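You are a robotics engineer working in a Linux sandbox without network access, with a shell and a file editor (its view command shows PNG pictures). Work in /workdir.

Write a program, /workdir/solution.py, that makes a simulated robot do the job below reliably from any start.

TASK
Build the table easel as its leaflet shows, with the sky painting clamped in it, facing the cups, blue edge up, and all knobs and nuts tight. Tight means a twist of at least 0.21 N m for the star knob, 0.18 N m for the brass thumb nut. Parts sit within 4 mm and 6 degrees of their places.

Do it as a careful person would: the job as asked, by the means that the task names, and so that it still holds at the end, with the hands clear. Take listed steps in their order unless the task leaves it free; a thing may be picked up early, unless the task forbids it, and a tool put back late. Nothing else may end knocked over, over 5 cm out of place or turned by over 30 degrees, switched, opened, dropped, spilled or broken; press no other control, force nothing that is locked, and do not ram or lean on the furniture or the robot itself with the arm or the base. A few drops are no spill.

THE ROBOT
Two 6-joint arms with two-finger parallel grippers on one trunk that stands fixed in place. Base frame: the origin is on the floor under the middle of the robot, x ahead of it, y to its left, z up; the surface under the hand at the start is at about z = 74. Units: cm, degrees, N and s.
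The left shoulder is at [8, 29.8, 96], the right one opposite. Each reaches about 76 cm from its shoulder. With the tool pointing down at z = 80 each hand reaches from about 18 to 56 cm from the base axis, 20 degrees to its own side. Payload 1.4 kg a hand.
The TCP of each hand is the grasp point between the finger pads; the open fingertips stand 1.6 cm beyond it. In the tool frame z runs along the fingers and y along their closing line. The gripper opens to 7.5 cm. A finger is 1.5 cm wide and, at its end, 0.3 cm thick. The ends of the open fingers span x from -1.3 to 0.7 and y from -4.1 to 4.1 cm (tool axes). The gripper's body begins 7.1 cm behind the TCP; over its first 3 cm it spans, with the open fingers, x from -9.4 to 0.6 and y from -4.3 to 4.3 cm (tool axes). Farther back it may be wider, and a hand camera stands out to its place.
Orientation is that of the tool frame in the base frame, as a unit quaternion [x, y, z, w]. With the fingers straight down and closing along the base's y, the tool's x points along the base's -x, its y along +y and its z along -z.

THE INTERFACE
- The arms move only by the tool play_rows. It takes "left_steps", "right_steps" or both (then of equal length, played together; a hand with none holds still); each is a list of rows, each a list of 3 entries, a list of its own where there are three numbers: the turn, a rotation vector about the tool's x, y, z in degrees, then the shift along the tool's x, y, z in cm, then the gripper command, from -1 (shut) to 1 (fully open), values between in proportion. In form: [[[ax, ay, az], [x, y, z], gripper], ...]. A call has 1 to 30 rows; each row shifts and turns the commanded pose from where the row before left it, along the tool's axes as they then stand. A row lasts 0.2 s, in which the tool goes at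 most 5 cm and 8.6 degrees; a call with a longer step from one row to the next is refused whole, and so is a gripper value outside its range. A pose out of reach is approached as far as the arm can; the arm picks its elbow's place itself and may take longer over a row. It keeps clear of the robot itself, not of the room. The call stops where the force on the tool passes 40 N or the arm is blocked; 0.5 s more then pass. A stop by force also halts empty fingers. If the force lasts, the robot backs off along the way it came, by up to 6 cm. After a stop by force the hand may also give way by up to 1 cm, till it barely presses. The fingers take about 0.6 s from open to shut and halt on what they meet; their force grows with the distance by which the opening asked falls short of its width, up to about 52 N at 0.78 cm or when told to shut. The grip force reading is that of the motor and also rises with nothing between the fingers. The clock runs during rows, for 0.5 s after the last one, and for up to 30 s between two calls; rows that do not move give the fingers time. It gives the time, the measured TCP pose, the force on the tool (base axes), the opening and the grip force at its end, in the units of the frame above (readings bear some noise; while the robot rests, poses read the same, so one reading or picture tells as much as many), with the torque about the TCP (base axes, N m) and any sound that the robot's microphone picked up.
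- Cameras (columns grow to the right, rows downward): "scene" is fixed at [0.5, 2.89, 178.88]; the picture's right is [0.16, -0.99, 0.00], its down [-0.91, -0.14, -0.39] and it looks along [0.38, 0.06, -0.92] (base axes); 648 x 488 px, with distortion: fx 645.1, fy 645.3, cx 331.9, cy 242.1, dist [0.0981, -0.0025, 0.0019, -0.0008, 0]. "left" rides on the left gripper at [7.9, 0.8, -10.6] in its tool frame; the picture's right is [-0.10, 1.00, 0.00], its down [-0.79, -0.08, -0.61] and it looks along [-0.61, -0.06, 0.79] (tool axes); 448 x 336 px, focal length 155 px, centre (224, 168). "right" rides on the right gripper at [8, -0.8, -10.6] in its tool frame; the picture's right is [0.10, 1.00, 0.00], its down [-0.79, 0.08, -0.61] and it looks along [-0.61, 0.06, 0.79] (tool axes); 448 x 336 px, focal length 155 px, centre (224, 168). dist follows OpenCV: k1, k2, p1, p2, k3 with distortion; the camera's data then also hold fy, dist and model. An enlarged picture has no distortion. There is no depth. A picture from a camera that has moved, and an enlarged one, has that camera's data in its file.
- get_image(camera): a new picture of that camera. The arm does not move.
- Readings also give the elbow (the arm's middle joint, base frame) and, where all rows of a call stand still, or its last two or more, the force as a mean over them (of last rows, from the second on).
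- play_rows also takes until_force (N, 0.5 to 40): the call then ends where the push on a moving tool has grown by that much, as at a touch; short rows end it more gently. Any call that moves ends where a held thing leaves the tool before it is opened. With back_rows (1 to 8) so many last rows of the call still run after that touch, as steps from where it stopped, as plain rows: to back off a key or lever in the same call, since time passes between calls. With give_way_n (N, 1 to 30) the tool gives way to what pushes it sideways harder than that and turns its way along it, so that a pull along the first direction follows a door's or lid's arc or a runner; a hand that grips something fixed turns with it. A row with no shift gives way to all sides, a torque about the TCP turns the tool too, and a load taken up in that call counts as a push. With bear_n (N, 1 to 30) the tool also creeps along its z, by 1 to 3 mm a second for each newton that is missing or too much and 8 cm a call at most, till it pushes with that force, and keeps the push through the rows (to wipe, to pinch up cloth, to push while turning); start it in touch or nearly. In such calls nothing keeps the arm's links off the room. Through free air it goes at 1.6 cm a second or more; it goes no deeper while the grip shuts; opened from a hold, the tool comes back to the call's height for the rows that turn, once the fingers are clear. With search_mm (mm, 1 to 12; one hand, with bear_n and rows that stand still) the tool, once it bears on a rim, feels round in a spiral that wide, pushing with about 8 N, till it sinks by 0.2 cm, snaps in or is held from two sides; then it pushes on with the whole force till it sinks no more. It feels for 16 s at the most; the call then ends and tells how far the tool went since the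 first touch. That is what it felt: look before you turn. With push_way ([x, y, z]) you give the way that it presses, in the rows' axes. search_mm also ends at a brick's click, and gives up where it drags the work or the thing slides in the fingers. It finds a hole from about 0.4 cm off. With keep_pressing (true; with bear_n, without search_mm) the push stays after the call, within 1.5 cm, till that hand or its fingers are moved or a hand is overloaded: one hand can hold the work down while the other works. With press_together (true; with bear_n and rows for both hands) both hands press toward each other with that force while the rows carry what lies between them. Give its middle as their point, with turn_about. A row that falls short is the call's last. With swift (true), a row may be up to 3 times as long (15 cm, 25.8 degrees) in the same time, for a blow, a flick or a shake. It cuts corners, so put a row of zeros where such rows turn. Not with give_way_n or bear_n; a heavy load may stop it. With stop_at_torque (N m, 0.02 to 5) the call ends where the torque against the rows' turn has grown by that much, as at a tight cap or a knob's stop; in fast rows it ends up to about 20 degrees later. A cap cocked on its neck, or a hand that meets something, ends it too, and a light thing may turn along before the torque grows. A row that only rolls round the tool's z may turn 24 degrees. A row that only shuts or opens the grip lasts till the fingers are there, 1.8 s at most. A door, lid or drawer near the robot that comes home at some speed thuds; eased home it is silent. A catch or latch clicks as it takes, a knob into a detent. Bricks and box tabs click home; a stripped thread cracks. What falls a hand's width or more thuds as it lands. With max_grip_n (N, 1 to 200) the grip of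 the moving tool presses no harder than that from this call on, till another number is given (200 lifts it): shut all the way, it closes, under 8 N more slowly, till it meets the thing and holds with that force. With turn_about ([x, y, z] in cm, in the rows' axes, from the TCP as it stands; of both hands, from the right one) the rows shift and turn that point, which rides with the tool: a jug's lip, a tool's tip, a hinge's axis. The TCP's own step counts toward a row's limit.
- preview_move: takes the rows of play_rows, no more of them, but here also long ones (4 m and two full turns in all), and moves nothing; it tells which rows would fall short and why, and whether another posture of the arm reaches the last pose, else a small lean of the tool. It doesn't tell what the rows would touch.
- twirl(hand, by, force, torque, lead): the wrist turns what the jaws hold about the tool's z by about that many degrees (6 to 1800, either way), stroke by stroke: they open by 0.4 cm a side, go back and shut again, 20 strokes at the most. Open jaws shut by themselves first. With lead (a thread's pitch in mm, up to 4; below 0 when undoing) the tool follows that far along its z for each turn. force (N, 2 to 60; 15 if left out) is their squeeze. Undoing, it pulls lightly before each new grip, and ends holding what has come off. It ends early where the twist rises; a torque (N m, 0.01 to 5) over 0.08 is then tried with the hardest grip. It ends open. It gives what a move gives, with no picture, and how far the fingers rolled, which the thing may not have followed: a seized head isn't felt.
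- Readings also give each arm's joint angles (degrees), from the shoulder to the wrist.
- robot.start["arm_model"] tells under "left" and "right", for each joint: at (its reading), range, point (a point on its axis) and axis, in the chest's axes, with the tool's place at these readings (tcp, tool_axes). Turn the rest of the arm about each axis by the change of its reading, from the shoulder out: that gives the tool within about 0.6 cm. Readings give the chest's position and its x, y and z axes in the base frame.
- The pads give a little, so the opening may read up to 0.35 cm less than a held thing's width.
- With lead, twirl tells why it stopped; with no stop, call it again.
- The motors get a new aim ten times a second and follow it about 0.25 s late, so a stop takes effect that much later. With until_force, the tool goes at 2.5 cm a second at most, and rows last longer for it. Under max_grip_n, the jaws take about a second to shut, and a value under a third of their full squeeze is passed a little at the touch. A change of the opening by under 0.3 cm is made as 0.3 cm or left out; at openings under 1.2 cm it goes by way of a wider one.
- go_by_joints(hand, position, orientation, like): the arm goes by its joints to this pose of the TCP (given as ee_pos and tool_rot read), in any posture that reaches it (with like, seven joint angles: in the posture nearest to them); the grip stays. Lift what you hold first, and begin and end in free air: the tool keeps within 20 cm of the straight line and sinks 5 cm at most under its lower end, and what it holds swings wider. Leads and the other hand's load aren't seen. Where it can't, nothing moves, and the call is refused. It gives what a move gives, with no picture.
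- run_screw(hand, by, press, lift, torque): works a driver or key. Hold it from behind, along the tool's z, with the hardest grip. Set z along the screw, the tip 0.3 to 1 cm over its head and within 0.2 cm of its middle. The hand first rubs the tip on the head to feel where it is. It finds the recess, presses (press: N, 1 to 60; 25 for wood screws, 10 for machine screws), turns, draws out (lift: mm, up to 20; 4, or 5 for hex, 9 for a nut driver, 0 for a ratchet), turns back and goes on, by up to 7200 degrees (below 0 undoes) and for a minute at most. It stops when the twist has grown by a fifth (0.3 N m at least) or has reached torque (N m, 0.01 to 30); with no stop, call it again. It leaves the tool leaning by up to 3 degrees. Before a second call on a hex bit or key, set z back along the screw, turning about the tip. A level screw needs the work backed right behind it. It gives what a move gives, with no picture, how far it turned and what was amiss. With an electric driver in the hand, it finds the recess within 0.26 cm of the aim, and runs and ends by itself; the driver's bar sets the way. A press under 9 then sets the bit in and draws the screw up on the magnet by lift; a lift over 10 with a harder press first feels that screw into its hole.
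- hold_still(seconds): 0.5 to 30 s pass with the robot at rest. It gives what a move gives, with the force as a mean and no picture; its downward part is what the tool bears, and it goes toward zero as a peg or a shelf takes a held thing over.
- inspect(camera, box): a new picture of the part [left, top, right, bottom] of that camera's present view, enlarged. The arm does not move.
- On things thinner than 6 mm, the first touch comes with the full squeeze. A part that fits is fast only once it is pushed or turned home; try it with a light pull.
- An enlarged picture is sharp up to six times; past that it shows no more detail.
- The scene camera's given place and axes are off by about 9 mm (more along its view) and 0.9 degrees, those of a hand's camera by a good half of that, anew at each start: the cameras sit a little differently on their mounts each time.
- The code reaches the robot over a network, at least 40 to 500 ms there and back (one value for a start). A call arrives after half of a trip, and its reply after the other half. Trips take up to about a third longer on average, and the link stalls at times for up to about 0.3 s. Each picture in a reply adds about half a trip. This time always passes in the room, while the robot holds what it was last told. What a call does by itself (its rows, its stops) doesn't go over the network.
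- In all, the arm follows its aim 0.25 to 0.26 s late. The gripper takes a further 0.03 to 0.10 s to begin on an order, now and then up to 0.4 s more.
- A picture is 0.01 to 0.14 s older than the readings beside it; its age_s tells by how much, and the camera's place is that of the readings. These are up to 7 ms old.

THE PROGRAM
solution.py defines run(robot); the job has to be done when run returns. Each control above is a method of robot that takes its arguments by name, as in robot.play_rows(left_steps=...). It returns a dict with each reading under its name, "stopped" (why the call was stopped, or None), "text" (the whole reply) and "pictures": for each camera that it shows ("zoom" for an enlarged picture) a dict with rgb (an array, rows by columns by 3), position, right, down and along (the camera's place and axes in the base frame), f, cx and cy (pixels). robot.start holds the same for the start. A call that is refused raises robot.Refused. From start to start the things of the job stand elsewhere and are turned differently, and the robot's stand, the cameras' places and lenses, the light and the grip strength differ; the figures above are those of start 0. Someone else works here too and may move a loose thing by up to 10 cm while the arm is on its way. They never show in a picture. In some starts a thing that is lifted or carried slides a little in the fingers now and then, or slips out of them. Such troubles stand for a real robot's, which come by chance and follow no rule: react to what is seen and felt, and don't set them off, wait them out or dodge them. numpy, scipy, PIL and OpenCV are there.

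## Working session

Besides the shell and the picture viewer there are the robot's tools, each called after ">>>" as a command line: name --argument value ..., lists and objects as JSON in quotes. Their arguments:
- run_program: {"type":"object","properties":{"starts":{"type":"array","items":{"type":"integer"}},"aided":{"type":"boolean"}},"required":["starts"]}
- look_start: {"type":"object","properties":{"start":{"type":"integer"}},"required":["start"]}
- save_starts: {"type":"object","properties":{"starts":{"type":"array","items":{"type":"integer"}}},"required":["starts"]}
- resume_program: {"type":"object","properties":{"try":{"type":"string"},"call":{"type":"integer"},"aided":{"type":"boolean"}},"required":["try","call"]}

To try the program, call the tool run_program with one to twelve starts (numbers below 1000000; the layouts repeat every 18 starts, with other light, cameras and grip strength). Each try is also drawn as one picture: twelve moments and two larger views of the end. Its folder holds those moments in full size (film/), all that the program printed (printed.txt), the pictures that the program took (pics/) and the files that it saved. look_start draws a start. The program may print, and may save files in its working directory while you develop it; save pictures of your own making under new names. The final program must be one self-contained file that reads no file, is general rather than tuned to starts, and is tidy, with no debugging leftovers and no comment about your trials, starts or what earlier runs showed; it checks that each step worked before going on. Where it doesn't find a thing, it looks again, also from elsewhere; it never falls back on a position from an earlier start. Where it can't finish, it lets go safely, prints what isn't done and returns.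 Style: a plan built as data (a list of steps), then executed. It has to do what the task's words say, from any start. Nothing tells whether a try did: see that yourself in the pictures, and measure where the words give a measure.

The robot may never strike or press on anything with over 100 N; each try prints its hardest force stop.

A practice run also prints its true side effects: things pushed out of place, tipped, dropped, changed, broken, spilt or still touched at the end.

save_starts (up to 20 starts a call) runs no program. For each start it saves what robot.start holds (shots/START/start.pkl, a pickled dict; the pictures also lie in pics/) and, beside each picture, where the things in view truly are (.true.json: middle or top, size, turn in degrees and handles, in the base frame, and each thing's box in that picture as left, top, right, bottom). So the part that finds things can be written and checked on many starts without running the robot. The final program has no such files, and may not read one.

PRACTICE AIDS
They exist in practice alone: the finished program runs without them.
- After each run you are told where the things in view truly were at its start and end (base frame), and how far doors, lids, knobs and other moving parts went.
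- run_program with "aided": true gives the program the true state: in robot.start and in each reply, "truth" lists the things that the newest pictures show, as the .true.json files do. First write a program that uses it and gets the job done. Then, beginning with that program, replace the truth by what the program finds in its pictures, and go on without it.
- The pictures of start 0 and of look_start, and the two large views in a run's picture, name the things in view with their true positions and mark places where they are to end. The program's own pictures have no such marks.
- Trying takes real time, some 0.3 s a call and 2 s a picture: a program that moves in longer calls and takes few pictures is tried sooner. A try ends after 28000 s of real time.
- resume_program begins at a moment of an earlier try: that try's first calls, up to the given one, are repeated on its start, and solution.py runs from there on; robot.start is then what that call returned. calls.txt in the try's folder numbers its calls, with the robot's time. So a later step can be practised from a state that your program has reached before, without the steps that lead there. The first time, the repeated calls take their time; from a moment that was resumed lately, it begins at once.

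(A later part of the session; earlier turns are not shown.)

View /workdir/runs/039_start92/film.png

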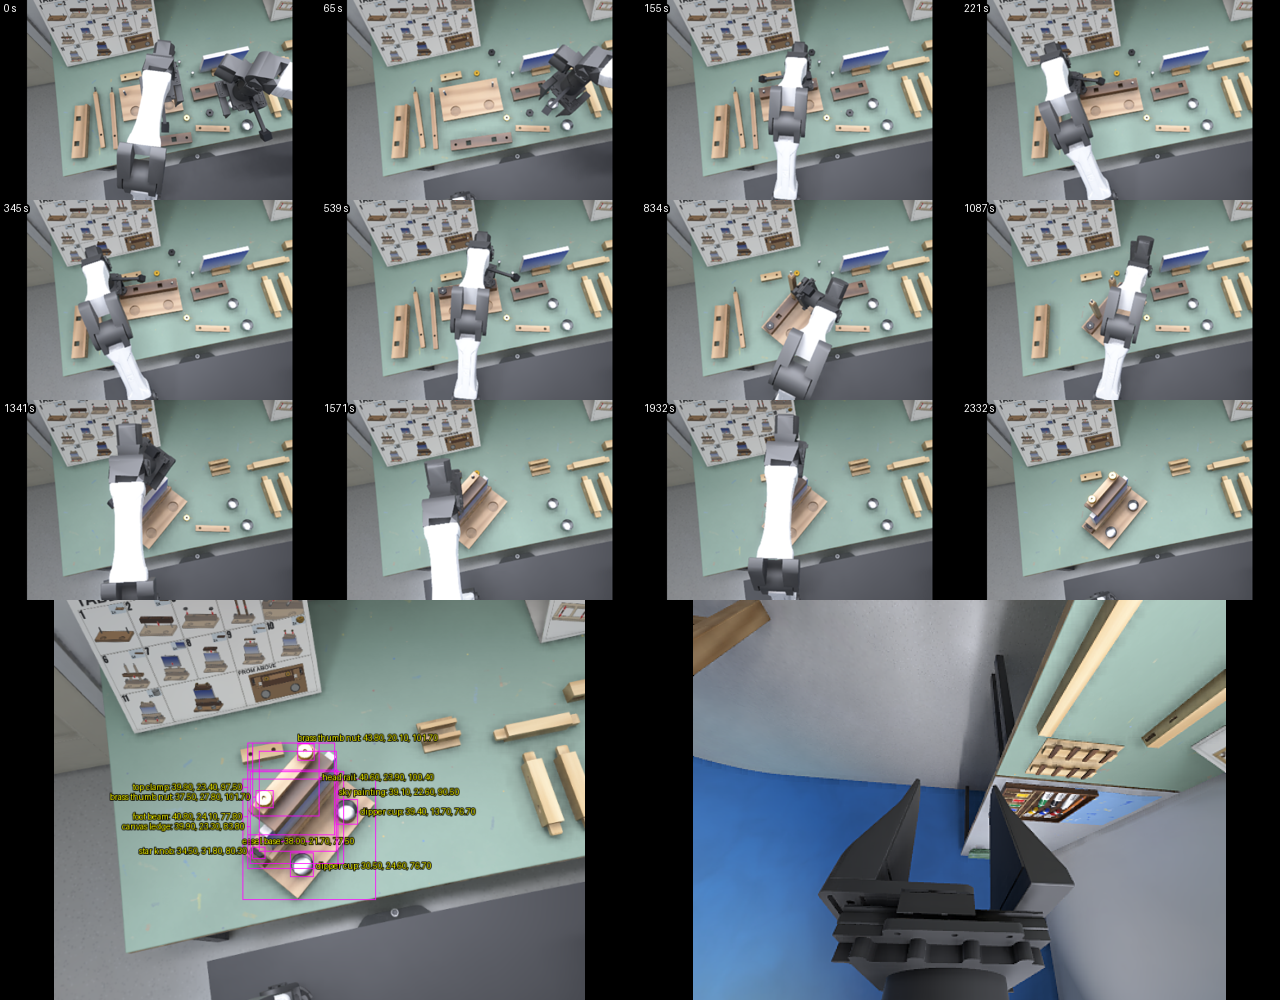

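```bash
cd /workdir && grep -v "study\|find " runs/039_start100/log.txt | awk '/STEP 4 /{p=1} p' | grep -v "play" | cut -c1-200 | head -50; echo; grep -v "play\|study\|align\|find \|turned\|seen\| down\|watch" runs/039_start96/log.txt | cut -c1-150 | awk '/STEP 6 /{p=1} p'
```

```text
 457 #230 STEP 4 mount right knob cpu 62 real 403
 457 #230 choose knob 1.5 left 2
 477 #239 align [ 0.05 -0.04 -0.15] [-0.   0.2 -0.1]
 489 #246 lifted [0.35 0.   0.18] [ 0.4  1.  -0. ]
 493 #250 seen 2.93 [-0.31  0.06  2.93] [ 0.4  0.7 -0.1] [37.78  2.56 74.  ] [ 0.   0.  89.7]
 502 #256 seen 1.92 [0.01 0.05 1.92] [ 0.  -0.1  0. ] [37.78  2.58 74.  ] [ 0.   0.  89.7]
 502 #256 align [-0.09  0.04 -0.14] [-0.  -0.1 -0. ]
 511 #262 seen 1.83 [-0.14 -0.03  1.83] [0.  0.1 0. ] [37.79  2.59 74.  ] [ 0.   0.  89.7]
 511 #262 align [ 0.07 -0.03 -0.14] [-0.   0.1  0. ]
 522 #266 entry [0. 0.] 0.44999999999999996 0.8839981568823702 [ 1.11 -0.12  0.88] [ 0.1 -2.4 -0.1]
 522 #269 seen 1.0 [ 1.18 -0.07  1.  ] [ 0.  -1.7 -0.1] [37.79  2.58 74.  ] [ 0.   0.  89.7]
 526 #270 down 0.55 [ 1.05 -0.09  1.  ] [ 0.1 -2.2  0.1]
 526 #273 seen 1.01 [ 1.18 -0.06  1.01] [ 0.2 -2.1 -0.2] [37.74  2.63 74.  ] [ 0.  0. 90.]
 530 #278 seated right knob [0.   0.   1.01] [0. 0. 0.] 0.26229508196721313 [([38.1, 2.6, 77.5], 90.0, 0), ([34.4, -7.4, 80.3], -150.0, 0), ([41.9, 9.7, 75.7], -38.0, 180)]
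 530 #278 STEP 5 tighten right knob cpu 67 real 470
 530 #278 stroke left [0.1 0.  1.8] [  0. 180.   0.] 320.0 150.0
 546 #286 align [-0.09 -0.04 -0.15] [-0.2 -0.2  0.1]
 553 #290 TROUBLE tighten the fingers did not close on the knob
 553 #290 stroke left [0.1 0.  1.8] [  0. 180.   0.] 320.0 150.0
 559 #296 align [-0.06 -0.02 -0.12] [ 0.2 -0.1 -0. ]
 563 #299 TROUBLE tighten the fingers did not close on the knob
 563 #299 stroke left [0.1 0.  1.8] [  0. 180.   0.] 320.0 150.0
 569 #305 align [ 0.09 -0.1  -0.09] [-0.1  0.1  0.2]
 576 #309 TROUBLE tighten the fingers did not close on the knob
 576 #309 stroke left [0.1 0.  1.8] [  0. 180.   0.] 320.0 150.0
 584 #316 align [-0.06 -0.08 -0.05] [ 0.1 -0.2  0.1]
 588 #319 TROUBLE tighten the fingers did not close on the knob
 588 #319 stroke left [0.1 0.  1.8] [  0. 180.   0.] 320.0 150.0
 594 #325 align [ 0.14  0.05 -0.12] [-0.1  0.1  0.1]
 606 #331 TROUBLE tighten the fingers did not close on the knob
 606 #331 stroke left [0.1 0.  1.8] [  0. 180.   0.] 320.0 150.0
 612 #337 align [ 0.05  0.02 -0.08] [0.1 0.  0.1]
 616 #340 TROUBLE tighten the fingers did not close on the knob
 616 #340 stroke left [0.1 0.  1.8] [  0. 180.   0.] 320.0 150.0
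 627 #348 align [ 0.13  0.01 -0.03] [-0.2 -0.   0.1]
 632 #351 TROUBLE tighten the fingers did not close on the knob
 632 #351 stroke left [0.1 0.  1.8] [  0. 180.   0.] 320.0 150.0
 642 #359 align [ 0.04 -0.04 -0.03] [-0.2  0.1  0.1]
 646 #362 TROUBLE tighten the fingers did not close on the knob
 646 #362 END cpu 76 real 538

 827 #393 STEP 6 gather  cpu 90 real 696
 827 #393 STEP 7 face_easel  cpu 90 real 697
 827 #393 place [40.  6. 74.] [  0.   0. -80.] 51.5 79.5 [ 1.5  0.8  2.4 16.5 12.4  8.8 13.4  2.7  0.6 11.5  1.5  1.8] []
 827 #393 place [40. 12. 74.] [  0.   0. -50.] 51.5 83.4 [ 4.  12.7  3.6 16.2 12.2  3.4 12.2  1.6  0.6 11.6] []
 827 #393 place [40.  8. 74.] [  0.   0. -70.] 51.6 90.5 [ 2.5  1.   3.4 16.5 11.9 21.8 13.3  2.5  0.6 11.6] []
 827 #393 place [38.  8. 74.] [  0.   0. -60.] 51.7 74.6 [ 3.8  2.   3.6  7.9 11.9 20.8 12.4  1.8  0.6  0.6  2.3  1.5] []
 827 #393 place [36.  4. 74.] [  0.   0. -60.] 52.1 153.3 [ 4.1  2.5  3.7 10.  12.1 20.7 12.1  1.5  0.6  0.6 80. ] []
 827 #393 place [40.  8. 74.] [  0.   0. -50.] 52.2 81.7 [ 4.2  2.5  3.9  7.2 12.1 20.7 12.1  1.5  0.6 11.6] []
 827 #393 place [38.  4. 74.] [  0.   0. -70.] 52.6 76.5 [ 3.3  1.3  3.5 10.3 11.8 21.5 13.2  2.4  0.6  0.5  2.4] []
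 827 #393 place [36.  8. 74.] [  0.   0. -70.] 52.7 74.1 [ 3.2  1.2  3.5 17.  11.9  3.6 13.   2.4  0.6  0.6 10.1  1.7] []
 827 #393 place [38. 12. 74.] [  0.   0. -70.] 52.7 79.1 [ 2.2 12.1  2.8 12.3 12.3  3.7 13.3  2.6  0.6 11.6] []
 827 #393 place [34. 10. 74.] [  0.   0. -60.] 52.7 95.3 [ 4.   2.3  3.6 80. ] []
 827 #393 place [40. 10. 74.] [  0.   0. -80.] 53.4 77.4 [ 1.3  0.9  1.9 16.6 14.   8.5 13.6  2.9  0.6 11.5] []
 827 #393 place [36. 12. 74.] [  0.   0. -50.] 53.7 63.2 [ 4.2  4.1  4.1  7.2 13.8  3.4 12.   1.3  0.6  3.5  2.2  1.4] []
 827 #393 place [42. 10. 74.] [  0.   0. -60.] 54.1 64.8 [ 3.3  2.7  2.2 16.2 11.8 21.5] []
 827 #393 place [36.  8. 74.] [  0.   0. -50.] 54.3 62.7 [ 4.2  3.3  7.6  7.5 13.7  3.3 11.9  1.2  0.6  0.5  2.2  1.4] []
 827 #393 place [36. 10. 74.] [  0.   0. -80.] 54.7 71.6 [ 1.6  1.8 14.6 17.1 13.7  3.8 13.4] []
 827 #393 place [32. 10. 74.] [  0.   0. -70.] 55.7 110.0 [ 3.5  3.8 17.2 80. ] []
 827 #393 place [36.  8. 74.] [  0.   0. -90.] 57.6 65.9 [ 1.3  1.6  2.1 17.6 16.6  4.4 13.4  3.3] []
 827 #393 shift base left 0 [36.  8. 74.] [  0.   0. -50.]
 882 #404 lifted [ 0.03 -0.06  0.04] [ 0.4 -0.2  0. ]
 885 #405 TROUBLE face_easel the base is not where it was
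 890 #412 again base 1.11 [38.4  9.2 74. ] [  0.    0.  -62.4] [35.92  8.45 74.12] [  0.1   0.7 -51.5]
 890 #412 place [38.4  9.2 74. ] [  0.    0.  -62.4] 46.8 81.3 [ 3.5  1.5  3.5  9.1 11.8 21.  12.7  2.1  0.6 11.5  2.3  1.6] []
 890 #412 place [40. 12. 74.] [  0.   0. -50.] 51.3 78.2 [ 4.   4.4  3.6 16.2 12.2  3.4 12.2  1.6  0.6 11.6  1.8  1.4] []
 890 #412 place [38.  6. 74.] [  0.   0. -60.] 51.4 74.0 [ 3.9  2.2  3.6  7.3 11.8 20.9 12.4  1.8  0.6  0.6  2.3  1.5] []
 890 #412 place [40.  6. 74.] [  0.   0. -80.] 51.5 75.8 [ 1.5  0.8  2.3 16.5 12.4  8.5 13.4  2.7  0.6 11.5] []
 890 #412 place [40. 12. 74.] [  0.   0. -70.] 51.8 84.9 [ 1.9 11.8  2.  16.5 12.3 21.7 13.3] []
 890 #412 place [40.  8. 74.] [  0.   0. -50.] 52.0 81.3 [ 4.2  2.5  3.9  6.9 12.1 20.7 12.1  1.5  0.6 11.6] []
 890 #412 place [34. 10. 74.] [  0.   0. -60.] 52.5 95.1 [ 4.   2.3  3.6 80. ] []
 890 #412 place [38.  4. 74.] [  0.   0. -70.] 52.6 76.1 [ 3.3  1.3  3.5 10.  11.8 21.5 13.2  2.4  0.6  0.5  2.4] []
 890 #412 place [36.  8. 74.] [  0.   0. -70.] 52.7 74.0 [ 3.2  1.2  3.5 17.  11.9  3.6 13.   2.4  0.6  0.6 10.1  1.7] []
 890 #412 place [42.  8. 74.] [  0.   0. -70.] 52.8 77.2 [ 2.1  0.9  2.8 16.5 11.9 22.5 13.3] []
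 890 #412 place [40. 10. 74.] [  0.   0. -80.] 53.4 76.9 [ 1.3  0.9  1.9 16.6 14.   8.2 13.6  2.9  0.6 11.5] []
 890 #412 place [36. 12. 74.] [  0.   0. -50.] 53.5 69.3 [ 4.2  2.6  4.   6.9 13.8  3.4 12.   1.3  0.6 11.6  2.2  1.5] []
 890 #412 place [36.  8. 74.] [  0.   0. -50.] 54.1 62.2 [ 4.2  3.3  7.6  7.1 13.7  3.3 11.9  1.2  0.6  0.5  2.2  1.4] []
 890 #412 place [36. 12. 74.] [  0.   0. -70.] 54.1 66.9 [ 2.7  9.6  2.9 17.  12.4  3.7 13.3] []
 890 #412 place [42. 10. 74.] [  0.   0. -60.] 54.1 64.7 [ 3.3  2.7  2.1 16.2 11.8 21.5] []
 890 #412 place [36. 10. 74.] [  0.   0. -80.] 54.7 71.4 [ 1.6  1.8 14.6 17.1 13.7  3.8 13.4] []
 890 #412 place [32. 10. 74.] [  0.   0. -70.] 55.5 109.2 [ 3.5  3.3 17.  80. ] []
 890 #412 place [36.  8. 74.] [  0.   0. -90.] 57.6 62.4 [ 1.3  1.6  2.1 17.6 16.6  4.4 13.4] []
 890 #412 shift base left 0 [36.  8. 74.] [  0.   0. -50.]
 950 #424 lifted [-0.14 -0.1  -0.05] [-0.1 -0.2  0.1]
 968 #433 STEP 8 gather  cpu 158 real 833
 968 #433 STEP 9 lay_ready  cpu 158 real 834
 968 #433 relay ledge inf 7.1
 968 #433 shift ledge left 12 [54. 39. 74.] [  0.   0. -60.]
1003 #447 lifted [0.04 0.04 0.07] [0.6 0.7 0. ]
1018 #454 relay clamp inf inf
1018 #454 STEP 10 mount right upright cpu 163 real 864
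1018 #454 choose upright 2.6 left 1
1049 #467 lifted [ 0.01 -0.13 -0.04] [-0.8 -0.1  0.1]
1082 #484 entry [-0.13 -0.04] 2.8 2.856279993823506 [0.08 0.15 2.86] [ 0.3 -0.5  0.2]
1094 #495 seated right upright [-0.04  0.    0.  ] [-0.6 -0.1 -0.4] 0.8469387755102041 [([35.6, 7.8, 77.5], -51.0, 0), ([37.3, 28.6, 74.9], -91.0, 90)
1094 #496 hole (np.float64(1.0), 17)
1094 #496 STEP 11 mount left upright cpu 169 real 924
1094 #496 choose upright 3.0 left 1
1123 #507 lifted [ 0.04 -0.03  0.11] [-0.2 -0.3  0.1]
1154 #523 entry [-0.13 -0.05] 2.8 2.858470086962839 [0.06 0.14 2.86] [ 0.2 -0.4  0.2]
1167 #534 seated left upright [-0.02  0.    0.  ] [-0.4 -0.2 -0. ] 0.8666666666666667 [([35.5, 7.7, 77.5], -51.0, 0), ([35.3, 14.0, 89.1], -51.0, 0), 
1167 #535 hole (np.float64(0.8235294117647058), 17)
1167 #535 STEP 12 mount right peg cpu 175 real 984
1167 #535 choose peg 4.7 left 1
1202 #550 lifted [ 0.17  0.05 -0.04] [ 0.1 -2.2 -0. ]
1254 #571 entry [0. 0.] 1.8 1.8908687649168767 [0.02 0.06 1.89] [-0.2 -0.6  0.1]
1274 #587 seated right peg [-0.   -0.   -0.25] [0.1 0.  0. ] 0.85 [([35.5, 7.7, 77.5], -51.0, 0), ([41.0, 5.8, 81.2], 128.0, 91), ([62.1, 13.6, 76.4],
1274 #587 STEP 13 mount left peg cpu 187 real 1066
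1274 #587 choose peg 6.9 left 7
1316 #606 lifted [-0.15 -0.02 -0.05] [-0.4  0.8  0. ]
1355 #620 entry [0. 0.] 1.8 2.020481251284868 [ 0.36 -0.12  2.02] [ 0.  -0.7  0. ]
1374 #633 entry [0. 0.] 1.8 1.7738886671427752 [-0.01  0.04  1.77] [-0.1 -0.1 -0. ]
1396 #649 seated left peg [-0.04  0.01 -0.05] [-0.2 -0.1  0. ] 0.7676767676767676 [([35.7, 8.2, 77.5], -53.0, 0), ([41.1, 6.0, 81.2], 127.0, 91), ([35
1396 #649 STEP 14 mount ledge cpu 199 real 1164
1396 #649 choose ledge 4.1 left 2
1432 #661 lifted [0.11 0.01 0.04] [ 0.   0.8 -0.1]
1464 #675 entry [0. 0.] 16.7 16.555593111984734 [ 0.02  0.05 16.56] [-0.2  0.2 -0.2]
1502 #699 seated ledge [ 0.02  0.05 -0.09] [ 1.1  0.1 -0.1] 0.8063241106719368 [([35.8, 8.1, 77.5], -53.0, 0), ([37.9, 9.7, 83.9], -53.0, 2)]
1502 #699 STEP 15 mount painting cpu 206 real 1263
1502 #699 choose painting 3.5 left 12
1532 #712 lifted [-0.01  0.13  0.23] [ 0.3 -0.3  0.4]
1573 #731 entry [0. 0.] 1.0 1.5305732064534396 [ 0.31 -0.11  1.53] [-0.3 -0.6 -0.3]
1595 #742 entry [0. 0.] 1.0 0.9702857290830025 [0.02 0.01 0.97] [0.  0.  0.1]
1603 #751 seated painting [ 0.13  0.1  -0.14] [ 2.6 -0.  -0.6] 0.9547738693467337 [([35.8, 8.1, 77.5], -53.0, 0), ([37.2, 9.0, 90.5], -53.0, 2)]
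1603 #751 STEP 16 mount top clamp cpu 214 real 1346
1603 #751 TROUBLE mount no hand can bring the clamp to its seat
1603 #751 TROUBLE mount no hand can bring the clamp to its seat
1603 #751 TROUBLE mount no hand can bring the clamp to its seat
1603 #751 TROUBLE mount no hand can bring the clamp to its seat
1603 #751 TROUBLE mount no hand can bring the clamp to its seat
1603 #751 TROUBLE mount no hand can bring the clamp to its seat
1603 #751 TROUBLE mount no hand can bring the clamp to its seat
1603 #751 TROUBLE mount no hand can bring the clamp to its seat
1603 #751 END cpu 215 real 1348
```

```bash
cd /workdir && cat ent.py; python ent.py "nut|knob" 039_start92 039_start94 039_start96 039_start100 | cut -c1-220
```

```text
import sys,re,glob
for run in sys.argv[2:]:
  for d in sorted(glob.glob('/workdir/runs/%s*'%run)):
    L=[l.rstrip() for l in open(d+'/log.txt') if '  study' not in l and '  play' not in l and ' align ' not in l]
    on=False
    for i,l in enumerate(L):
        if 'STEP' in l:
            on=re.search(sys.argv[1],l)
            if on: print(d[-11:],l[:60])
        if not on: continue
        g=lambda s:re.sub(r'\s+',' ',' '.join(re.findall(r'\[[^\]]*\]',s)[:2]))
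        if 'choose' in l or 'TROUBLE' in l or 'snug' in l: print('   ',l[:110])
        if ' entry ' in l:
            b=[x for x in L[:i] if ' seen ' in x][-1]; m=re.findall(r'\[[^\]]*\]',l)
            print('    ',l.split()[1],'trial',m[0],'pre',g(b),'| read',re.sub(r'\s+',' ',m[1]),'| post',g(L[i+1]))
        if ' seated ' in l: print('     last',g([x for x in L[:i] if ' seen ' in x][-1]),'seated',g(l), l.split()[0])
039_start92  159 #60 STEP 2 mount left knob cpu 60 real 178
     159 #60 choose knob 0.4 left 0
     #97 trial [0. 0.] pre [-0.03 -0.03 1.84] [-0.1 -0.1 -0.1] | read [-0.13 -0.14 1.26] | post [-0.07 -0.14 1.39] [-0.8 0.2 0.1]
     #112 trial [0. 0.] pre [-0.08 0.06 1.77] [ 0.1 0.2 -0.1] | read [ 0.07 -0.07 0.67] | post [ 0.09 -0. 0.73] [-0.3 -0.8 0.4]
     last [ 0.09 -0. 0.73] [-0.3 -0.8 0.4] seated [ 0.04 -0.02 0.76] [-0.9 -0.2 -0. ] 249
039_start92  249 #120 STEP 3 tighten left knob cpu 66 real 270
039_start92  460 #217 STEP 4 mount right knob cpu 71 real 421
     460 #217 choose knob 5.5 left 3
     #251 trial [0. 0.] pre [-0.04 0.03 1.73] [ 0.1 0.2 -0.1] | read [ 0.08 -0.03 0.68] | post [0.2 0.01 0.77] [0. 0.2 0.4]
     last [0.2 0.01 0.77] [0. 0.2 0.4] seated [0. 0.03 0.8 ] [-0.1 0.7 -0. ] 521
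039_start92  521 #259 STEP 5 tighten right knob cpu 75 real 475
039_start92 1450 #715 STEP 18 mount left nut cpu 158 real 1218
    1450 #715 choose nut 0.6 left 1
     #744 trial [0. 0.] pre [-0.07 -0.18 1.51] [0. 0.2 0.1] | read [0.69 0.12 1.24] | post [0.3 0.04 1.33] [ 0.3 -2. 0.5]
     #757 trial [0. 0.] pre [-0.04 -0.05 1.49] [-0.2 0.2 -0.2] | read [0.68 0.17 1.27] | post [0.5 0.03 1.35] [ 0.6 -2.5 0.2]
     #774 trial [-0.   -0.11] pre [0.11 0. 1.57] [ 0.2 0.1 -0.2] | read [0.76 0.17 1.28] | post [0.56 0.06 1.36] [ 0.4 -2.5 -0. ]
     #793 trial [0.   0.11] pre [-0.06 -0.05 1.48] [ 0.2 0.1 -0.2] | read [0.68 0.17 1.26] | post [ 0.47 -0.06 1.36] [ 0.3 -2.5 0.1]
     #811 trial [ 0.1  -0.06] pre [0.07 0.08 1.62] [-0.3 0.4 -0.1] | read [0.67 0.13 1.27] | post [ 0.37 -0.08 1.36] [ 0.4 -2.3 0.4]
     #831 trial [-0.1   0.05] pre [-0.02 -0.14 1.52] [-0.1 0.4 -0.2] | read [0.76 0.1 1.29] | post [ 0.52 -0.05 1.37] [ 0.3 -2.3 0. ]
     #847 trial [-0.1  -0.06] pre [-0.01 -0.02 1.4 ] [0.1 0.3 0.1] | read [-0.07 0.03 0.75] | post [-0.06 -0.01 0.77] [ 0.1 -0.8 -0.2]
     last [-0.06 -0.01 0.77] [ 0.1 -0.8 -0.2] seated [ 0. -0.01 0.7 ] [ 0.2 -0.6 0. ] 1676
039_start92 1676 #855 STEP 19 tighten left nut cpu 187 real 1469
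039_start92 1884 #959 STEP 20 mount right nut cpu 195 real 1681
    1884 #959 choose nut 2.2 left 0
     #988 trial [0. 0.] pre [-0.01 0.06 1.57] [-0.2 -0.3 0.1] | read [-0.12 0.03 0.66] | post [-0.12 0.05 0.69] [ 0.2 -1.3 0.2]
     last [-0.12 0.05 0.69] [ 0.2 -1.3 0.2] seated [-0.19 0.05 0.73] [ 0.2 -0.3 -0. ] 1943
039_start92 1943 #996 STEP 21 tighten right nut cpu 202 real 1731
039_start94  185 #67 STEP 2 mount left knob cpu 74 real 203
     185 #67 choose knob 2.6 left 2
     #100 trial [0. 0.] pre [-0.14 0.12 1.73] [0.1 0.1 0.2] | read [0.14 0.03 0.61] | post [ 0.21 -0.03 0.68] [ 0.2 0.3 -0.1]
     last [ 0.21 -0.03 0.68] [ 0.2 0.3 -0.1] seated [-0.01 -0.01 0.8 ] [-0.1 0. 0. ] 247
039_start94  247 #108 STEP 3 tighten left knob cpu 78 real 257
039_start94  473 #209 STEP 4 mount right knob cpu 84 real 421
     473 #209 choose knob 0.8 right 1
     #233 trial [0. 0.] pre [-0.05 0.03 1.73] [-0.2 0.1 0.1] | read [-0.02 0.07 0.65] | post [0.06 0.04 0.71] [0. 0.1 0.1]
     last [0.06 0.04 0.71] [0. 0.1 0.1] seated [-0.03 -0.03 0.78] [-0.3 -0.4 0. ] 522
039_start94  522 #241 STEP 5 tighten right knob cpu 88 real 467
039_start94 1844 #877 STEP 18 mount left nut cpu 263 real 1495
    1844 #877 choose nut 0.7 left 1
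     #912 trial [0. 0.] pre [ 0.03 -0.03 1.72] [-0. -0.1 -0.1] | read [0.38 0.05 1.18] | post [ 0.13 -0.18 1.31] [ 0.6 -2. 0.1]
     #929 trial [0. 0.] pre [0.04 0.03 1.34] [ 0. 0.2 -0.1] | read [-0.04 0.04 0.65] | post [-0.01 -0. 0.7 ] [ 0.2 -0.9 0.3]
     last [-0.01 -0. 0.7 ] [ 0.2 -0.9 0.3] seated [ 0. -0.01 0.68] [-0.1 -0.5 0. ] 1944
039_start94 1944 #937 STEP 19 tighten left nut cpu 274 real 1584
039_start94 2164 #1047 STEP 20 mount right nut cpu 282 real 1803
    2164 #1047 choose nut 1.1 right 2
     #1078 trial [0. 0.] pre [-0.04 0.01 1.59] [-0.1 0.2 0.2] | read [0.49 0.01 0.91] | post [ 0.6 -0.05 1. ] [ 0.1 -1.4 0.1]
     #1098 trial [0. 0.] pre [-0.1 0.06 1.4 ] [-0.3 0.5 -0.3] | read [ 0.52 -0. 1.1 ] | post [ 0.66 -0. 1.24] [-0.1 -2. 0.3]
     #1113 trial [-0.   -0.11] pre [0.01 0.01 1.6 ] [-0. 0.1 -0.1] | read [ 0.55 -0.02 1.29] | post [ 0.41 -0.02 1.35] [-0. -1.9 0. ]
     #1128 trial [0.   0.11] pre [0.03 0. 1.48] [-0.1 0.3 0.1] | read [ 0.43 -0.02 1.23] | post [0.45 0.08 1.3 ] [-0. -2.1 -0.1]
     #1146 trial [ 0.1  -0.06] pre [0.1 0.07 1.89] [ 0.1 -0.1 0.2] | read [ 0.59 -0.08 1.21] | post [ 0.35 -0.32 1.31] [ 0.1 -1.7 -0.3]
     #1166 trial [-0.1   0.05] pre [0.02 0.16 1.54] [-0.1 0.2 0.2] | read [0.46 0. 1.27] | post [0.37 0.03 1.3 ] [-0.1 -1.3 0.1]
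     #1185 trial [-0.1  -0.06] pre [ 0.08 -0.17 1.52] [-0.2 0.3 -0.2] | read [-0.05 -0.12 0.64] | post [ 0.03 -0.07 0.69] [-0.1 -0.5 0.1]
     last [ 0.03 -0.07 0.69] [-0.1 -0.5 0.1] seated [-0.04 0.01 0.64] [-0.2 -0.6 -0. ] 2394
039_start94 2394 #1193 STEP 21 tighten right nut cpu 300 real 2084
039_start96  176 #71 STEP 2 mount left knob cpu 65 real 205
     176 #71 choose knob 0.0 left 0
     #103 trial [0. 0.] pre [0.09 0.11 1.79] [-0.2 -0.2 0.2] | read [ 0.16 -0.03 0.75] | post [-0.04 0.02 0.81] [ 0. -0.1 0.6]
     last [-0.04 0.02 0.81] [ 0. -0.1 0.6] seated [-0.06 0.01 0.85] [ 0. -0.1 0. ] 240
039_start96  240 #111 STEP 3 tighten left knob cpu 70 real 261
039_start96  478 #218 STEP 4 mount right knob cpu 75 real 436
     478 #218 choose knob 1.8 left 1
     #250 trial [0. 0.] pre [-0.2 -0.14 1.78] [0.1 0.3 0. ] | read [ 0.25 -0.18 1.15] | post [ 0.38 -0.2 1.41] [ 0. -1.3 -0.4]
     #271 trial [0. 0.] pre [ 0.15 -0.04 1.95] [-0. -0.3 -0.3] | read [ 0.19 -0.09 1.26] | post [ 0.23 -0.14 1.42] [-0.1 -0.3 -0. ]
     #285 trial [-0.   -0.11] pre [-0.06 0.01 1.81] [-0.1 0. 0. ] | read [0.09 0.07 0.71] | post [0.13 0.07 0.76] [ 0.4 0. -0.1]
     last [0.13 0.07 0.76] [ 0.4 0. -0.1] seated [-0. 0.02 0.83] [ 0.2 -0.4 -0. ] 595
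039_start96  595 #293 STEP 5 tighten right knob cpu 83 real 536
39_start100  167 #74 STEP 2 mount left knob cpu 50 real 170
     167 #74 choose knob 0.2 right 0
     #100 trial [0. 0.] pre [0.01 0.03 1.71] [-0.2 0.2 0.3] | read [-0.28 -0.07 1.21] | post [-0.22 -0.01 1.41] [ 0.1 -0.3 -0. ]
     #118 trial [0. 0.] pre [0.12 0.15 1.95] [-0.1 0. -0.2] | read [0.01 0.08 0.69] | post [-0. -0.01 0.76] [ 0.1 0. -0. ]
     last [-0. -0.01 0.76] [ 0.1 0. -0. ] seated [-0. -0.02 0.77] [-0.3 -0.6 0. ] 244
39_start100  244 #126 STEP 3 tighten left knob cpu 56 real 241
39_start100  457 #230 STEP 4 mount right knob cpu 62 real 403
     457 #230 choose knob 1.5 left 2
     #266 trial [0. 0.] pre [-0.14 -0.03 1.83] [0. 0.1 0. ] | read [ 1.11 -0.12 0.88] | post [ 1.18 -0.07 1. ] [ 0. -1.7 -0.1]
     last [ 1.18 -0.06 1.01] [ 0.2 -2.1 -0.2] seated [0. 0. 1.01] [0. 0. 0.] 530
39_start100  530 #278 STEP 5 tighten right knob cpu 67 real 470
     553 #290 TROUBLE tighten the fingers did not close on the knob
     563 #299 TROUBLE tighten the fingers did not close on the knob
     576 #309 TROUBLE tighten the fingers did not close on the knob
     588 #319 TROUBLE tighten the fingers did not close on the knob
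     606 #331 TROUBLE tighten the fingers did not close on the knob
     616 #340 TROUBLE tighten the fingers did not close on the knob
     632 #351 TROUBLE tighten the fingers did not close on the knob
     646 #362 TROUBLE tighten the fingers did not close on the knob
```

```bash
cd /workdir && awk '/STEP 4 /{p=1} /STEP 5 /{p=0} p' runs/039_start100/log.txt | cut -c1-260 | tail -42
```

```text
 473 #234   play l 7  [52.35  0.83 80.83] F [0.2, 0.4, 1.9] M [0.0, 0.04, -0.01] gap 4.37 
 473 #236   study 100 base 0.99/165 clamp 0.97/62 painting 0.87/147 knob 0.81/177 nut 0.92/84 peg 0.80/66 robot 1.00/49 robot 0.96/48
 477 #237   play l 14  [52.23  0.84 77.58] F [0.8, -0.2, 1.1] M [0.0, 0.02, 0.0] gap 4.37 
 477 #239   study 101 base 0.99/159 clamp 0.82/39 painting 0.85/162 knob 0.78/179 nut 0.97/71 peg 0.83/75 robot 1.00/83 robot 1.00/91
 477 #239 align [ 0.05 -0.04 -0.15] [-0.   0.2 -0.1]
 481 #240   play l 14  [52.37  0.7  75.7 ] F [3.4, -2.5, 0.4] M [0.03, -0.03, 0.0] gap 4.37 
 483 #241   play l 10  [52.5   0.84 76.04] F [-4.0, 2.5, 2.2] M [0.02, 0.0, 0.03] gap 4.37 
 486 #242   play l 10  [52.17  0.9  75.72] F [3.1, -1.9, -1.9] M [0.0, 0.0, 0.02] gap 4.37 
 487 #243   play l 1 {'max_grip_n': 200} [52.21  0.81 75.82] F [-2.7, 0.9, 0.4] M [0.0, -0.01, -0.03] gap 3.02 
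 489 #244   play l 7  [52.15  0.71 80.14] F [0.7, 0.7, -2.2] M [-0.01, -0.04, 0.02] gap 3.02 
 489 #246   study 102 base 0.99/168 clamp 0.96/56 painting 0.87/150 knob 0.91/125 nut 0.97/74 peg 0.87/67
 489 #246 lifted [0.35 0.   0.18] [ 0.4  1.  -0. ]
 493 #247   play l 12  [33.6  13.23 83.97] F [2.2, -1.7, -0.3] M [0.05, 0.02, -0.04] gap 3.02 
 493 #250   study 103 base 0.86/1094 beam 0.98/1068 ledge 0.99/67 clamp 0.87/23 upright 0.95/149 upright 0.92/193 rail 0.77/84 painting 0.82/72 cup 0.78/46 cup 0.90/31 knob 0.89/121 knob 0.81/63 nut 0.73/26 peg 0.82/87
 493 #250 seen 2.93 [-0.31  0.06  2.93] [ 0.4  0.7 -0.1] [37.78  2.56 74.  ] [ 0.   0.  89.7]
 497 #251   play l 13  [33.79 13.13 82.74] F [2.7, -1.4, -0.4] M [0.04, 0.01, 0.0] gap 3.02 
 500 #252   play l 10  [33.98 12.82 82.99] F [1.5, -0.8, -0.5] M [-0.02, -0.02, -0.03] gap 3.02 
 502 #253   play l 10  [33.84 13.14 82.93] F [-0.1, 0.0, 1.2] M [0.0, 0.03, 0.01] gap 3.02 
 502 #256   study 104 base 0.86/1049 beam 0.95/1037 ledge 0.98/84 clamp 0.82/11 upright 0.94/162 upright 0.92/195 rail 0.85/78 painting 0.86/84 cup 0.72/47 cup 0.75/32 knob 0.89/124 knob 0.81/69 nut 0.75/28 peg 0.82/90
 502 #256 seen 1.92 [0.01 0.05 1.92] [ 0.  -0.1  0. ] [37.78  2.58 74.  ] [ 0.   0.  89.7]
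 502 #256 align [-0.09  0.04 -0.14] [-0.  -0.1 -0. ]
 506 #257   play l 10  [33.89 12.91 82.62] F [0.3, -0.4, -0.7] M [-0.02, 0.0, -0.01] gap 3.01 
 508 #258   play l 10  [33.77 13.27 82.8 ] F [1.1, -1.9, -0.8] M [-0.02, -0.02, 0.05] gap 3.01 
 511 #259   play l 10  [33.64 13.06 82.84] F [0.2, 0.5, 0.6] M [0.02, -0.01, -0.01] gap 3.01 
 511 #262   study 105 base 0.85/1027 beam 0.95/1007 ledge 0.99/89 clamp 0.82/11 upright 0.95/170 upright 0.91/197 rail 0.82/79 painting 0.79/84 cup 0.67/46 cup 0.84/31 knob 0.94/119 knob 0.75/68 nut 0.70/27 peg 0.80/91
 511 #262 seen 1.83 [-0.14 -0.03  1.83] [0.  0.1 0. ] [37.79  2.59 74.  ] [ 0.   0.  89.7]
 511 #262 align [ 0.07 -0.03 -0.14] [-0.   0.1  0. ]
 514 #263   play l 10  [33.74 13.15 82.74] F [2.4, -1.9, -1.0] M [0.02, 0.03, 0.02] gap 3.01 
 517 #264   play l 10  [33.82 12.93 82.66] F [0.3, -0.7, -2.0] M [0.0, -0.01, 0.0] gap 3.01 
 519 #265   play l 10  [33.63 13.09 82.78] F [1.3, -1.3, -1.3] M [-0.01, 0.0, 0.02] gap 3.01 
 522 #266   play l 12  [34.64 12.41 81.93] F [0.4, -0.5, 1.3] M [0.01, 0.01, -0.03] gap 3.01 
 522 #266 entry [0. 0.] 0.44999999999999996 0.8839981568823702 [ 1.11 -0.12  0.88] [ 0.1 -2.4 -0.1]
 522 #269   study 106 base 0.86/1023 beam 0.96/1030 ledge 0.96/105 upright 0.97/185 upright 0.93/227 rail 0.98/52 painting 0.78/102 cup 0.73/37 cup 0.76/33 knob 0.91/119 knob 0.70/86 nut 0.71/31 peg 0.84/86
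 522 #269 seen 1.0 [ 1.18 -0.07  1.  ] [ 0.  -1.7 -0.1] [37.79  2.58 74.  ] [ 0.   0.  89.7]
 526 #270   play l 8  [34.51 12.46 81.94] F [0.8, -1.2, 3.5] M [0.05, 0.06, 0.02] gap 3.01 
 526 #270 down 0.55 [ 1.05 -0.09  1.  ] [ 0.1 -2.2  0.1]
 526 #273   study 107 base 0.84/1031 beam 0.96/1039 ledge 0.96/108 upright 0.97/188 upright 0.91/226 rail 1.00/50 painting 0.80/103 cup 0.71/35 cup 0.82/33 knob 0.92/118 knob 0.70/87 nut 0.77/31 peg 0.78/88
 526 #273 seen 1.01 [ 1.18 -0.06  1.01] [ 0.2 -2.1 -0.2] [37.74  2.63 74.  ] [ 0.  0. 90.]
 528 #274   play l 1  [33.91 12.8  81.69] F [-2.9, 0.9, 1.0] M [0.0, -0.04, 0.02] gap 4.31 
 530 #275   play l 7  [33.95 12.62 85.61] F [-0.1, 0.4, -1.3] M [-0.02, -0.01, 0.01] gap 4.31 
 530 #278   study 108 base 0.91/950 beam 0.98/860 ledge 0.94/54 clamp 0.79/29 upright 0.94/127 upright 0.93/214 rail 0.88/86 painting 0.93/27 cup 0.74/46 cup 0.81/31 knob 0.26/179 knob 0.79/61 nut 0.82/28 peg 0.87/23 robot 1.00/56 robot 0.95/64
 530 #278 seated right knob [0.   0.   1.01] [0. 0. 0.] 0.26229508196721313 [([38.1, 2.6, 77.5], 90.0, 0), ([34.4, -7.4, 80.3], -150.0, 0), ([41.9, 9.7, 75.7], -38.0, 180)]
```

```bash
cd /workdir && cat tr.py; python tr.py 039_start92 736 856 "brass" 2>&1 | cut -c1-200 | awk 'NR%1==0' | uniq -f1 | head -90
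```

```text
"""tr.py run first last kind... : readings and truth by call"""
import pickle,sys,glob
d=sorted(glob.glob('/workdir/runs/%s*'%sys.argv[1]))[-1]; f=open(d+'/replies.pkl','rb'); n=-1; a0,a1=map(int,sys.argv[2:4])
import re
m=re.search(r'#(\d+)',open(d+'/log.txt').read()); n+=int(m[1])
while n<a1:
    try: a,k,r=pickle.load(f)
    except EOFError: break
    n+=1
    if n>=a0 and a=='play_rows':
        h='left' if 'left_steps' in k else 'right'
        print(n,h[0],len(k[h+'_steps']),r[h+'_ee_pos'],'F',r[h+'_wrist_force'],'M',r[h+'_torque'],(r['stopped'] or '')[:18],*[(t['centre'],t['yaw'],t['tilt'],t['foot_top_z'][0]) for t in r.get('truth',[]) if any(x in t['name'] for x in sys.argv[4:]) and t['centre'][2]>float(__import__('os').environ.get('ZMIN',0))])
738 l 10 [37.21, 27.87, 103.79] F [1.6, -0.2, 1.7] M [-0.01, 0.04, -0.03]  ([37.5, 27.8, 103.1], 123.0, 1, 102.3) ([55.6, 17.4, 74.7], -173.0, 0, 74.0)
739 l 10 [37.22, 27.71, 103.8] F [2.6, -0.4, 1.5] M [0.01, 0.01, -0.03]  ([37.5, 27.6, 103.1], 123.0, 1, 102.3) ([55.6, 17.4, 74.7], -173.0, 0, 74.0)
743 l 10 [37.26, 27.9, 103.87] F [2.0, 0.3, 0.2] M [-0.02, 0.04, 0.03]  ([37.6, 27.8, 103.2], 123.0, 1, 102.4) ([55.6, 17.4, 74.7], -173.0, 0, 74.0)
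744 l 11 [37.95, 27.9, 103.51] F [0.3, -0.5, 9.5] M [0.01, 0.07, 0.01]  ([38.3, 27.8, 103.0], 123.0, 1, 102.2) ([55.6, 17.4, 74.7], -173.0, 0, 74.0)
748 l 5 [38.06, 27.88, 103.95] F [0.0, -0.4, -2.9] M [0.02, -0.02, 0.04]  ([38.4, 27.8, 103.3], 123.0, 1, 102.5) ([55.6, 17.4, 74.7], -173.0, 0, 74.0)
749 l 10 [37.77, 27.87, 103.85] F [-2.0, 0.2, -2.5] M [-0.01, -0.02, -0.01]  ([38.1, 27.8, 103.2], 123.0, 1, 102.4) ([55.6, 17.4, 74.7], -173.0, 0, 74.0)
753 l 10 [37.35, 27.8, 103.75] F [-2.2, 0.7, -2.1] M [0.0, -0.06, -0.02]  ([37.7, 27.7, 103.1], 123.0, 1, 102.3) ([55.6, 17.4, 74.7], -173.0, 0, 74.0)
757 l 11 [38.06, 27.93, 103.5] F [-0.6, -0.3, 5.8] M [0.0, -0.01, 0.0]  ([38.4, 27.8, 103.0], 123.0, 2, 102.2) ([55.6, 17.4, 74.7], -173.0, 0, 74.0)
761 l 5 [38.13, 28.04, 103.99] F [2.2, -0.1, 1.4] M [0.02, 0.03, 0.0]  ([38.5, 27.9, 103.4], 124.0, 2, 102.6) ([55.6, 17.4, 74.7], -173.0, 0, 74.0)
762 l 10 [37.57, 27.88, 103.84] F [-1.9, 0.1, -2.1] M [-0.03, -0.05, -0.02]  ([37.9, 27.8, 103.2], 123.0, 1, 102.4) ([55.6, 17.4, 74.7], -173.0, 0, 74.0)
766 l 10 [37.38, 27.66, 103.71] F [-1.6, -0.1, -2.2] M [0.02, -0.02, 0.01]  ([37.7, 27.6, 103.0], 124.0, 1, 102.3) ([55.6, 17.4, 74.7], -173.0, 0, 74.0)
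767 l 10 [37.32, 27.79, 103.81] F [0.1, -0.4, 0.3] M [-0.01, -0.02, 0.03]  ([37.6, 27.7, 103.1], 124.0, 1, 102.4) ([55.6, 17.4, 74.7], -173.0, 0, 74.0)
771 l 10 [37.0, 27.83, 103.68] F [1.9, -0.3, 2.2] M [0.02, 0.04, 0.0]  ([37.3, 27.8, 103.0], 124.0, 1, 102.2) ([55.6, 17.4, 74.7], -173.0, 0, 74.0)
772 l 10 [37.39, 27.87, 103.96] F [1.6, 0.6, 1.8] M [-0.01, 0.06, 0.01]  ([37.7, 27.8, 103.3], 124.0, 1, 102.5) ([55.6, 17.4, 74.7], -173.0, 0, 74.0)
773 l 10 [37.2, 27.73, 103.83] F [1.9, 0.1, 0.5] M [0.01, 0.01, 0.01]  ([37.5, 27.7, 103.1], 124.0, 1, 102.4) ([55.6, 17.4, 74.7], -173.0, 0, 74.0)
774 l 11 [38.02, 27.89, 103.53] F [-3.2, -0.1, 4.5] M [0.06, 0.03, 0.02]  ([38.4, 27.8, 103.0], 124.0, 2, 102.2) ([55.6, 17.4, 74.7], -173.0, 0, 74.0)
778 l 5 [38.18, 27.88, 104.08] F [-4.1, 0.1, -2.9] M [0.0, 0.02, 0.05]  ([38.5, 27.8, 103.5], 124.0, 2, 102.7) ([55.6, 17.4, 74.7], -173.0, 0, 74.0)
779 l 10 [37.61, 28.07, 103.72] F [2.6, -1.1, 1.1] M [0.0, 0.07, 0.02]  ([37.9, 28.0, 103.0], 124.0, 1, 102.2) ([55.6, 17.4, 74.7], -173.0, 0, 74.0)
780 l 10 [37.77, 28.0, 103.83] F [0.7, 0.5, -1.6] M [0.05, 0.0, -0.03]  ([38.1, 27.9, 103.1], 124.0, 1, 102.3) ([55.6, 17.4, 74.7], -173.0, 0, 74.0)
784 l 10 [37.5, 27.87, 103.94] F [-1.2, 0.5, -2.6] M [-0.01, -0.03, 0.01]  ([37.8, 27.8, 103.3], 124.0, 0, 102.5) ([55.6, 17.4, 74.7], -173.0, 0, 74.0)
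785 l 10 [37.57, 27.94, 103.73] F [-1.9, 0.2, -1.7] M [0.01, 0.01, 0.01]  ([37.9, 27.8, 103.1], 124.0, 1, 102.3) ([55.6, 17.4, 74.7], -173.0, 0, 74.0)
786 l 10 [37.41, 27.81, 103.72] F [2.1, 0.1, 0.4] M [0.02, 0.04, 0.03]  ([37.7, 27.7, 103.0], 124.0, 1, 102.3) ([55.6, 17.4, 74.7], -173.0, 0, 74.0)
790 l 10 [37.5, 27.83, 103.91] F [-1.3, 0.4, -2.1] M [0.0, -0.03, 0.02]  ([37.8, 27.7, 103.2], 124.0, 1, 102.5) ([55.6, 17.4, 74.7], -173.0, 0, 74.0)
791 l 10 [37.38, 27.78, 103.71] F [2.0, 0.1, 0.6] M [0.01, 0.0, 0.02]  ([37.7, 27.7, 103.0], 124.0, 1, 102.3) ([55.6, 17.4, 74.7], -173.0, 0, 74.0)
792 l 10 [37.52, 27.83, 103.85] F [1.0, 0.6, 0.1] M [0.0, -0.02, -0.02]  ([37.8, 27.8, 103.2], 124.0, 1, 102.4) ([55.6, 17.4, 74.7], -173.0, 0, 74.0)
793 l 11 [38.19, 27.97, 103.5] F [-3.2, -0.1, 4.5] M [0.0, 0.0, -0.04]  ([38.6, 27.8, 103.0], 124.0, 2, 102.2) ([55.6, 17.4, 74.7], -173.0, 0, 74.0)
797 l 5 [38.3, 27.99, 103.92] F [-2.3, 0.7, -3.6] M [-0.01, -0.06, -0.04]  ([38.6, 27.9, 103.3], 124.0, 1, 102.5) ([55.6, 17.4, 74.7], -173.0, 0, 74.0)
798 l 10 [37.69, 27.92, 103.66] F [3.8, -0.6, 1.5] M [0.0, 0.05, 0.02]  ([38.0, 27.9, 103.0], 124.0, 1, 102.2) ([55.6, 17.4, 74.7], -173.0, 0, 74.0)
799 l 10 [37.84, 27.93, 103.91] F [-2.4, 0.4, -1.6] M [-0.01, 0.0, 0.01]  ([38.1, 27.8, 103.2], 124.0, 1, 102.4) ([55.6, 17.4, 74.7], -173.0, 0, 74.0)
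800 l 10 [37.76, 27.98, 103.77] F [2.7, -1.2, 2.7] M [0.01, 0.04, -0.02]  ([38.1, 27.9, 103.1], 124.0, 1, 102.3) ([55.6, 17.4, 74.7], -173.0, 0, 74.0)
804 l 10 [37.44, 27.75, 103.86] F [0.4, 0.5, -0.5] M [-0.03, -0.01, -0.01]  ([37.8, 27.7, 103.2], 124.0, 1, 102.4) ([55.6, 17.4, 74.7], -173.0, 0, 74.0)
808 l 10 [37.31, 27.58, 103.75] F [-2.0, 0.5, -3.5] M [0.0, -0.01, 0.01]  ([37.6, 27.5, 103.1], 124.0, 1, 102.3) ([55.6, 17.4, 74.7], -173.0, 0, 74.0)
809 l 10 [37.23, 27.71, 103.83] F [0.5, 0.0, -0.2] M [0.05, 0.02, 0.01]  ([37.5, 27.6, 103.2], 124.0, 1, 102.4) ([55.6, 17.4, 74.7], -173.0, 0, 74.0)
810 l 10 [37.3, 27.73, 103.77] F [3.1, 0.3, 2.1] M [-0.01, 0.03, 0.02]  ([37.6, 27.7, 103.1], 125.0, 1, 102.3) ([55.6, 17.4, 74.7], -173.0, 0, 74.0)
811 l 11 [38.02, 27.73, 103.51] F [-1.3, -0.2, 5.6] M [0.02, 0.02, 0.01]  ([38.4, 27.6, 103.0], 125.0, 2, 102.2) ([55.6, 17.4, 74.7], -173.0, 0, 74.0)
815 l 5 [38.14, 27.74, 104.04] F [3.5, 0.4, 1.9] M [0.04, 0.08, -0.02]  ([38.5, 27.6, 103.4], 125.0, 2, 102.6) ([55.6, 17.4, 74.7], -173.0, 0, 74.0)
816 l 10 [37.81, 28.1, 103.86] F [-2.7, -0.1, -3.0] M [0.0, -0.03, -0.03]  ([38.1, 28.0, 103.2], 124.0, 1, 102.4) ([55.6, 17.4, 74.7], -173.0, 0, 74.0)
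817 l 10 [37.61, 27.94, 103.68] F [2.9, -0.9, 2.1] M [-0.01, 0.06, 0.03]  ([37.9, 27.9, 103.0], 124.0, 1, 102.2) ([55.6, 17.4, 74.7], -173.0, 0, 74.0)
818 l 10 [37.7, 28.01, 103.82] F [1.9, 0.0, 0.8] M [0.03, 0.02, 0.0]  ([38.0, 28.0, 103.1], 124.0, 1, 102.3) ([55.6, 17.4, 74.7], -173.0, 0, 74.0)
822 l 10 [37.52, 27.92, 103.91] F [-1.3, 0.6, -1.7] M [-0.01, 0.02, -0.03]  ([37.8, 27.9, 103.2], 125.0, 1, 102.5) ([55.6, 17.4, 74.7], -173.0, 0, 74.0)
823 l 10 [37.3, 27.86, 103.74] F [-1.8, -0.5, -1.9] M [-0.01, -0.02, -0.05]  ([37.6, 27.8, 103.1], 125.0, 1, 102.3) ([55.6, 17.4, 74.7], -173.0, 0, 74.0)
824 l 10 [37.3, 27.84, 103.72] F [-2.1, -0.3, -3.4] M [0.0, -0.04, 0.02]  ([37.6, 27.8, 103.0], 125.0, 1, 102.3) ([55.6, 17.4, 74.7], -173.0, 0, 74.0)
828 l 10 [37.48, 28.01, 103.7] F [-2.3, -0.5, -2.8] M [0.0, -0.03, 0.0]  ([37.8, 28.0, 103.0], 125.0, 0, 102.3) ([55.6, 17.4, 74.7], -173.0, 0, 74.0)
829 l 10 [37.17, 27.98, 103.77] F [2.2, -0.2, 1.0] M [-0.01, -0.01, -0.01]  ([37.5, 27.9, 103.1], 125.0, 1, 102.3) ([55.6, 17.4, 74.7], -173.0, 0, 74.0)
830 l 10 [37.3, 28.03, 103.68] F [1.1, -0.2, 0.1] M [-0.01, 0.02, 0.03]  ([37.6, 27.9, 103.0], 125.0, 1, 102.2) ([55.6, 17.4, 74.7], -173.0, 0, 74.0)
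831 l 11 [38.08, 27.96, 103.5] F [-2.9, 0.1, 5.8] M [0.02, -0.02, -0.04]  ([38.4, 27.8, 103.0], 125.0, 2, 102.2) ([55.6, 17.4, 74.7], -173.0, 0, 74.0)
835 l 5 [38.13, 27.92, 103.91] F [-1.6, 0.6, -2.5] M [-0.01, 0.01, 0.02]  ([38.5, 27.8, 103.3], 125.0, 1, 102.5) ([55.6, 17.4, 74.7], -173.0, 0, 74.0)
836 l 10 [37.6, 27.93, 103.81] F [1.2, 0.3, 0.0] M [0.02, 0.0, 0.0]  ([37.9, 27.8, 103.1], 125.0, 1, 102.4) ([55.6, 17.4, 74.7], -173.0, 0, 74.0)
840 l 10 [37.28, 27.82, 103.68] F [1.7, 0.2, 1.3] M [0.01, 0.07, -0.01]  ([37.6, 27.8, 103.0], 125.0, 1, 102.2) ([55.6, 17.4, 74.7], -173.0, 0, 74.0)
841 l 10 [37.31, 28.0, 103.83] F [2.4, 0.1, 1.1] M [0.01, -0.01, -0.05]  ([37.7, 28.0, 103.1], 125.0, 1, 102.4) ([55.6, 17.4, 74.7], -173.0, 0, 74.0)
842 l 10 [37.24, 27.88, 103.61] F [1.6, -0.3, 1.8] M [0.0, 0.03, -0.02]  ([37.6, 27.8, 102.9], 125.0, 1, 102.1) ([55.6, 17.4, 74.7], -173.0, 0, 74.0)
846 l 10 [37.33, 27.86, 103.8] F [-1.7, 0.1, -1.9] M [-0.04, -0.01, 0.06]  ([37.7, 27.8, 103.1], 125.0, 0, 102.4) ([55.6, 17.4, 74.7], -173.0, 0, 74.0)
847 l 11 [37.2, 27.94, 102.98] F [1.7, 0.3, 3.8] M [0.02, 0.14, -0.05]  ([37.5, 27.9, 102.3], 126.0, 0, 101.6) ([55.6, 17.4, 74.7], -173.0, 0, 74.0)
851 l 1 [37.26, 27.95, 102.88] F [0.0, 0.1, -0.4] M [-0.02, 0.01, -0.01]  ([37.4, 27.8, 102.3], 126.0, 1, 101.6) ([55.6, 17.4, 74.7], -173.0, 0, 74.0)
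852 l 7 [36.11, 28.08, 106.67] F [-0.1, -0.5, -2.3] M [-0.01, -0.02, 0.04]  ([37.4, 27.8, 102.3], 126.0, 1, 101.6) ([55.6, 17.4, 74.7], -173.0, 0, 74.0)
856 l 1 [36.11, 28.08, 106.69] F [0.4, -0.5, -0.1] M [0.0, -0.06, -0.03]  ([37.4, 27.8, 102.3], 126.0, 1, 101.6) ([55.6, 17.4, 74.7], -173.0, 0, 74.0)
```

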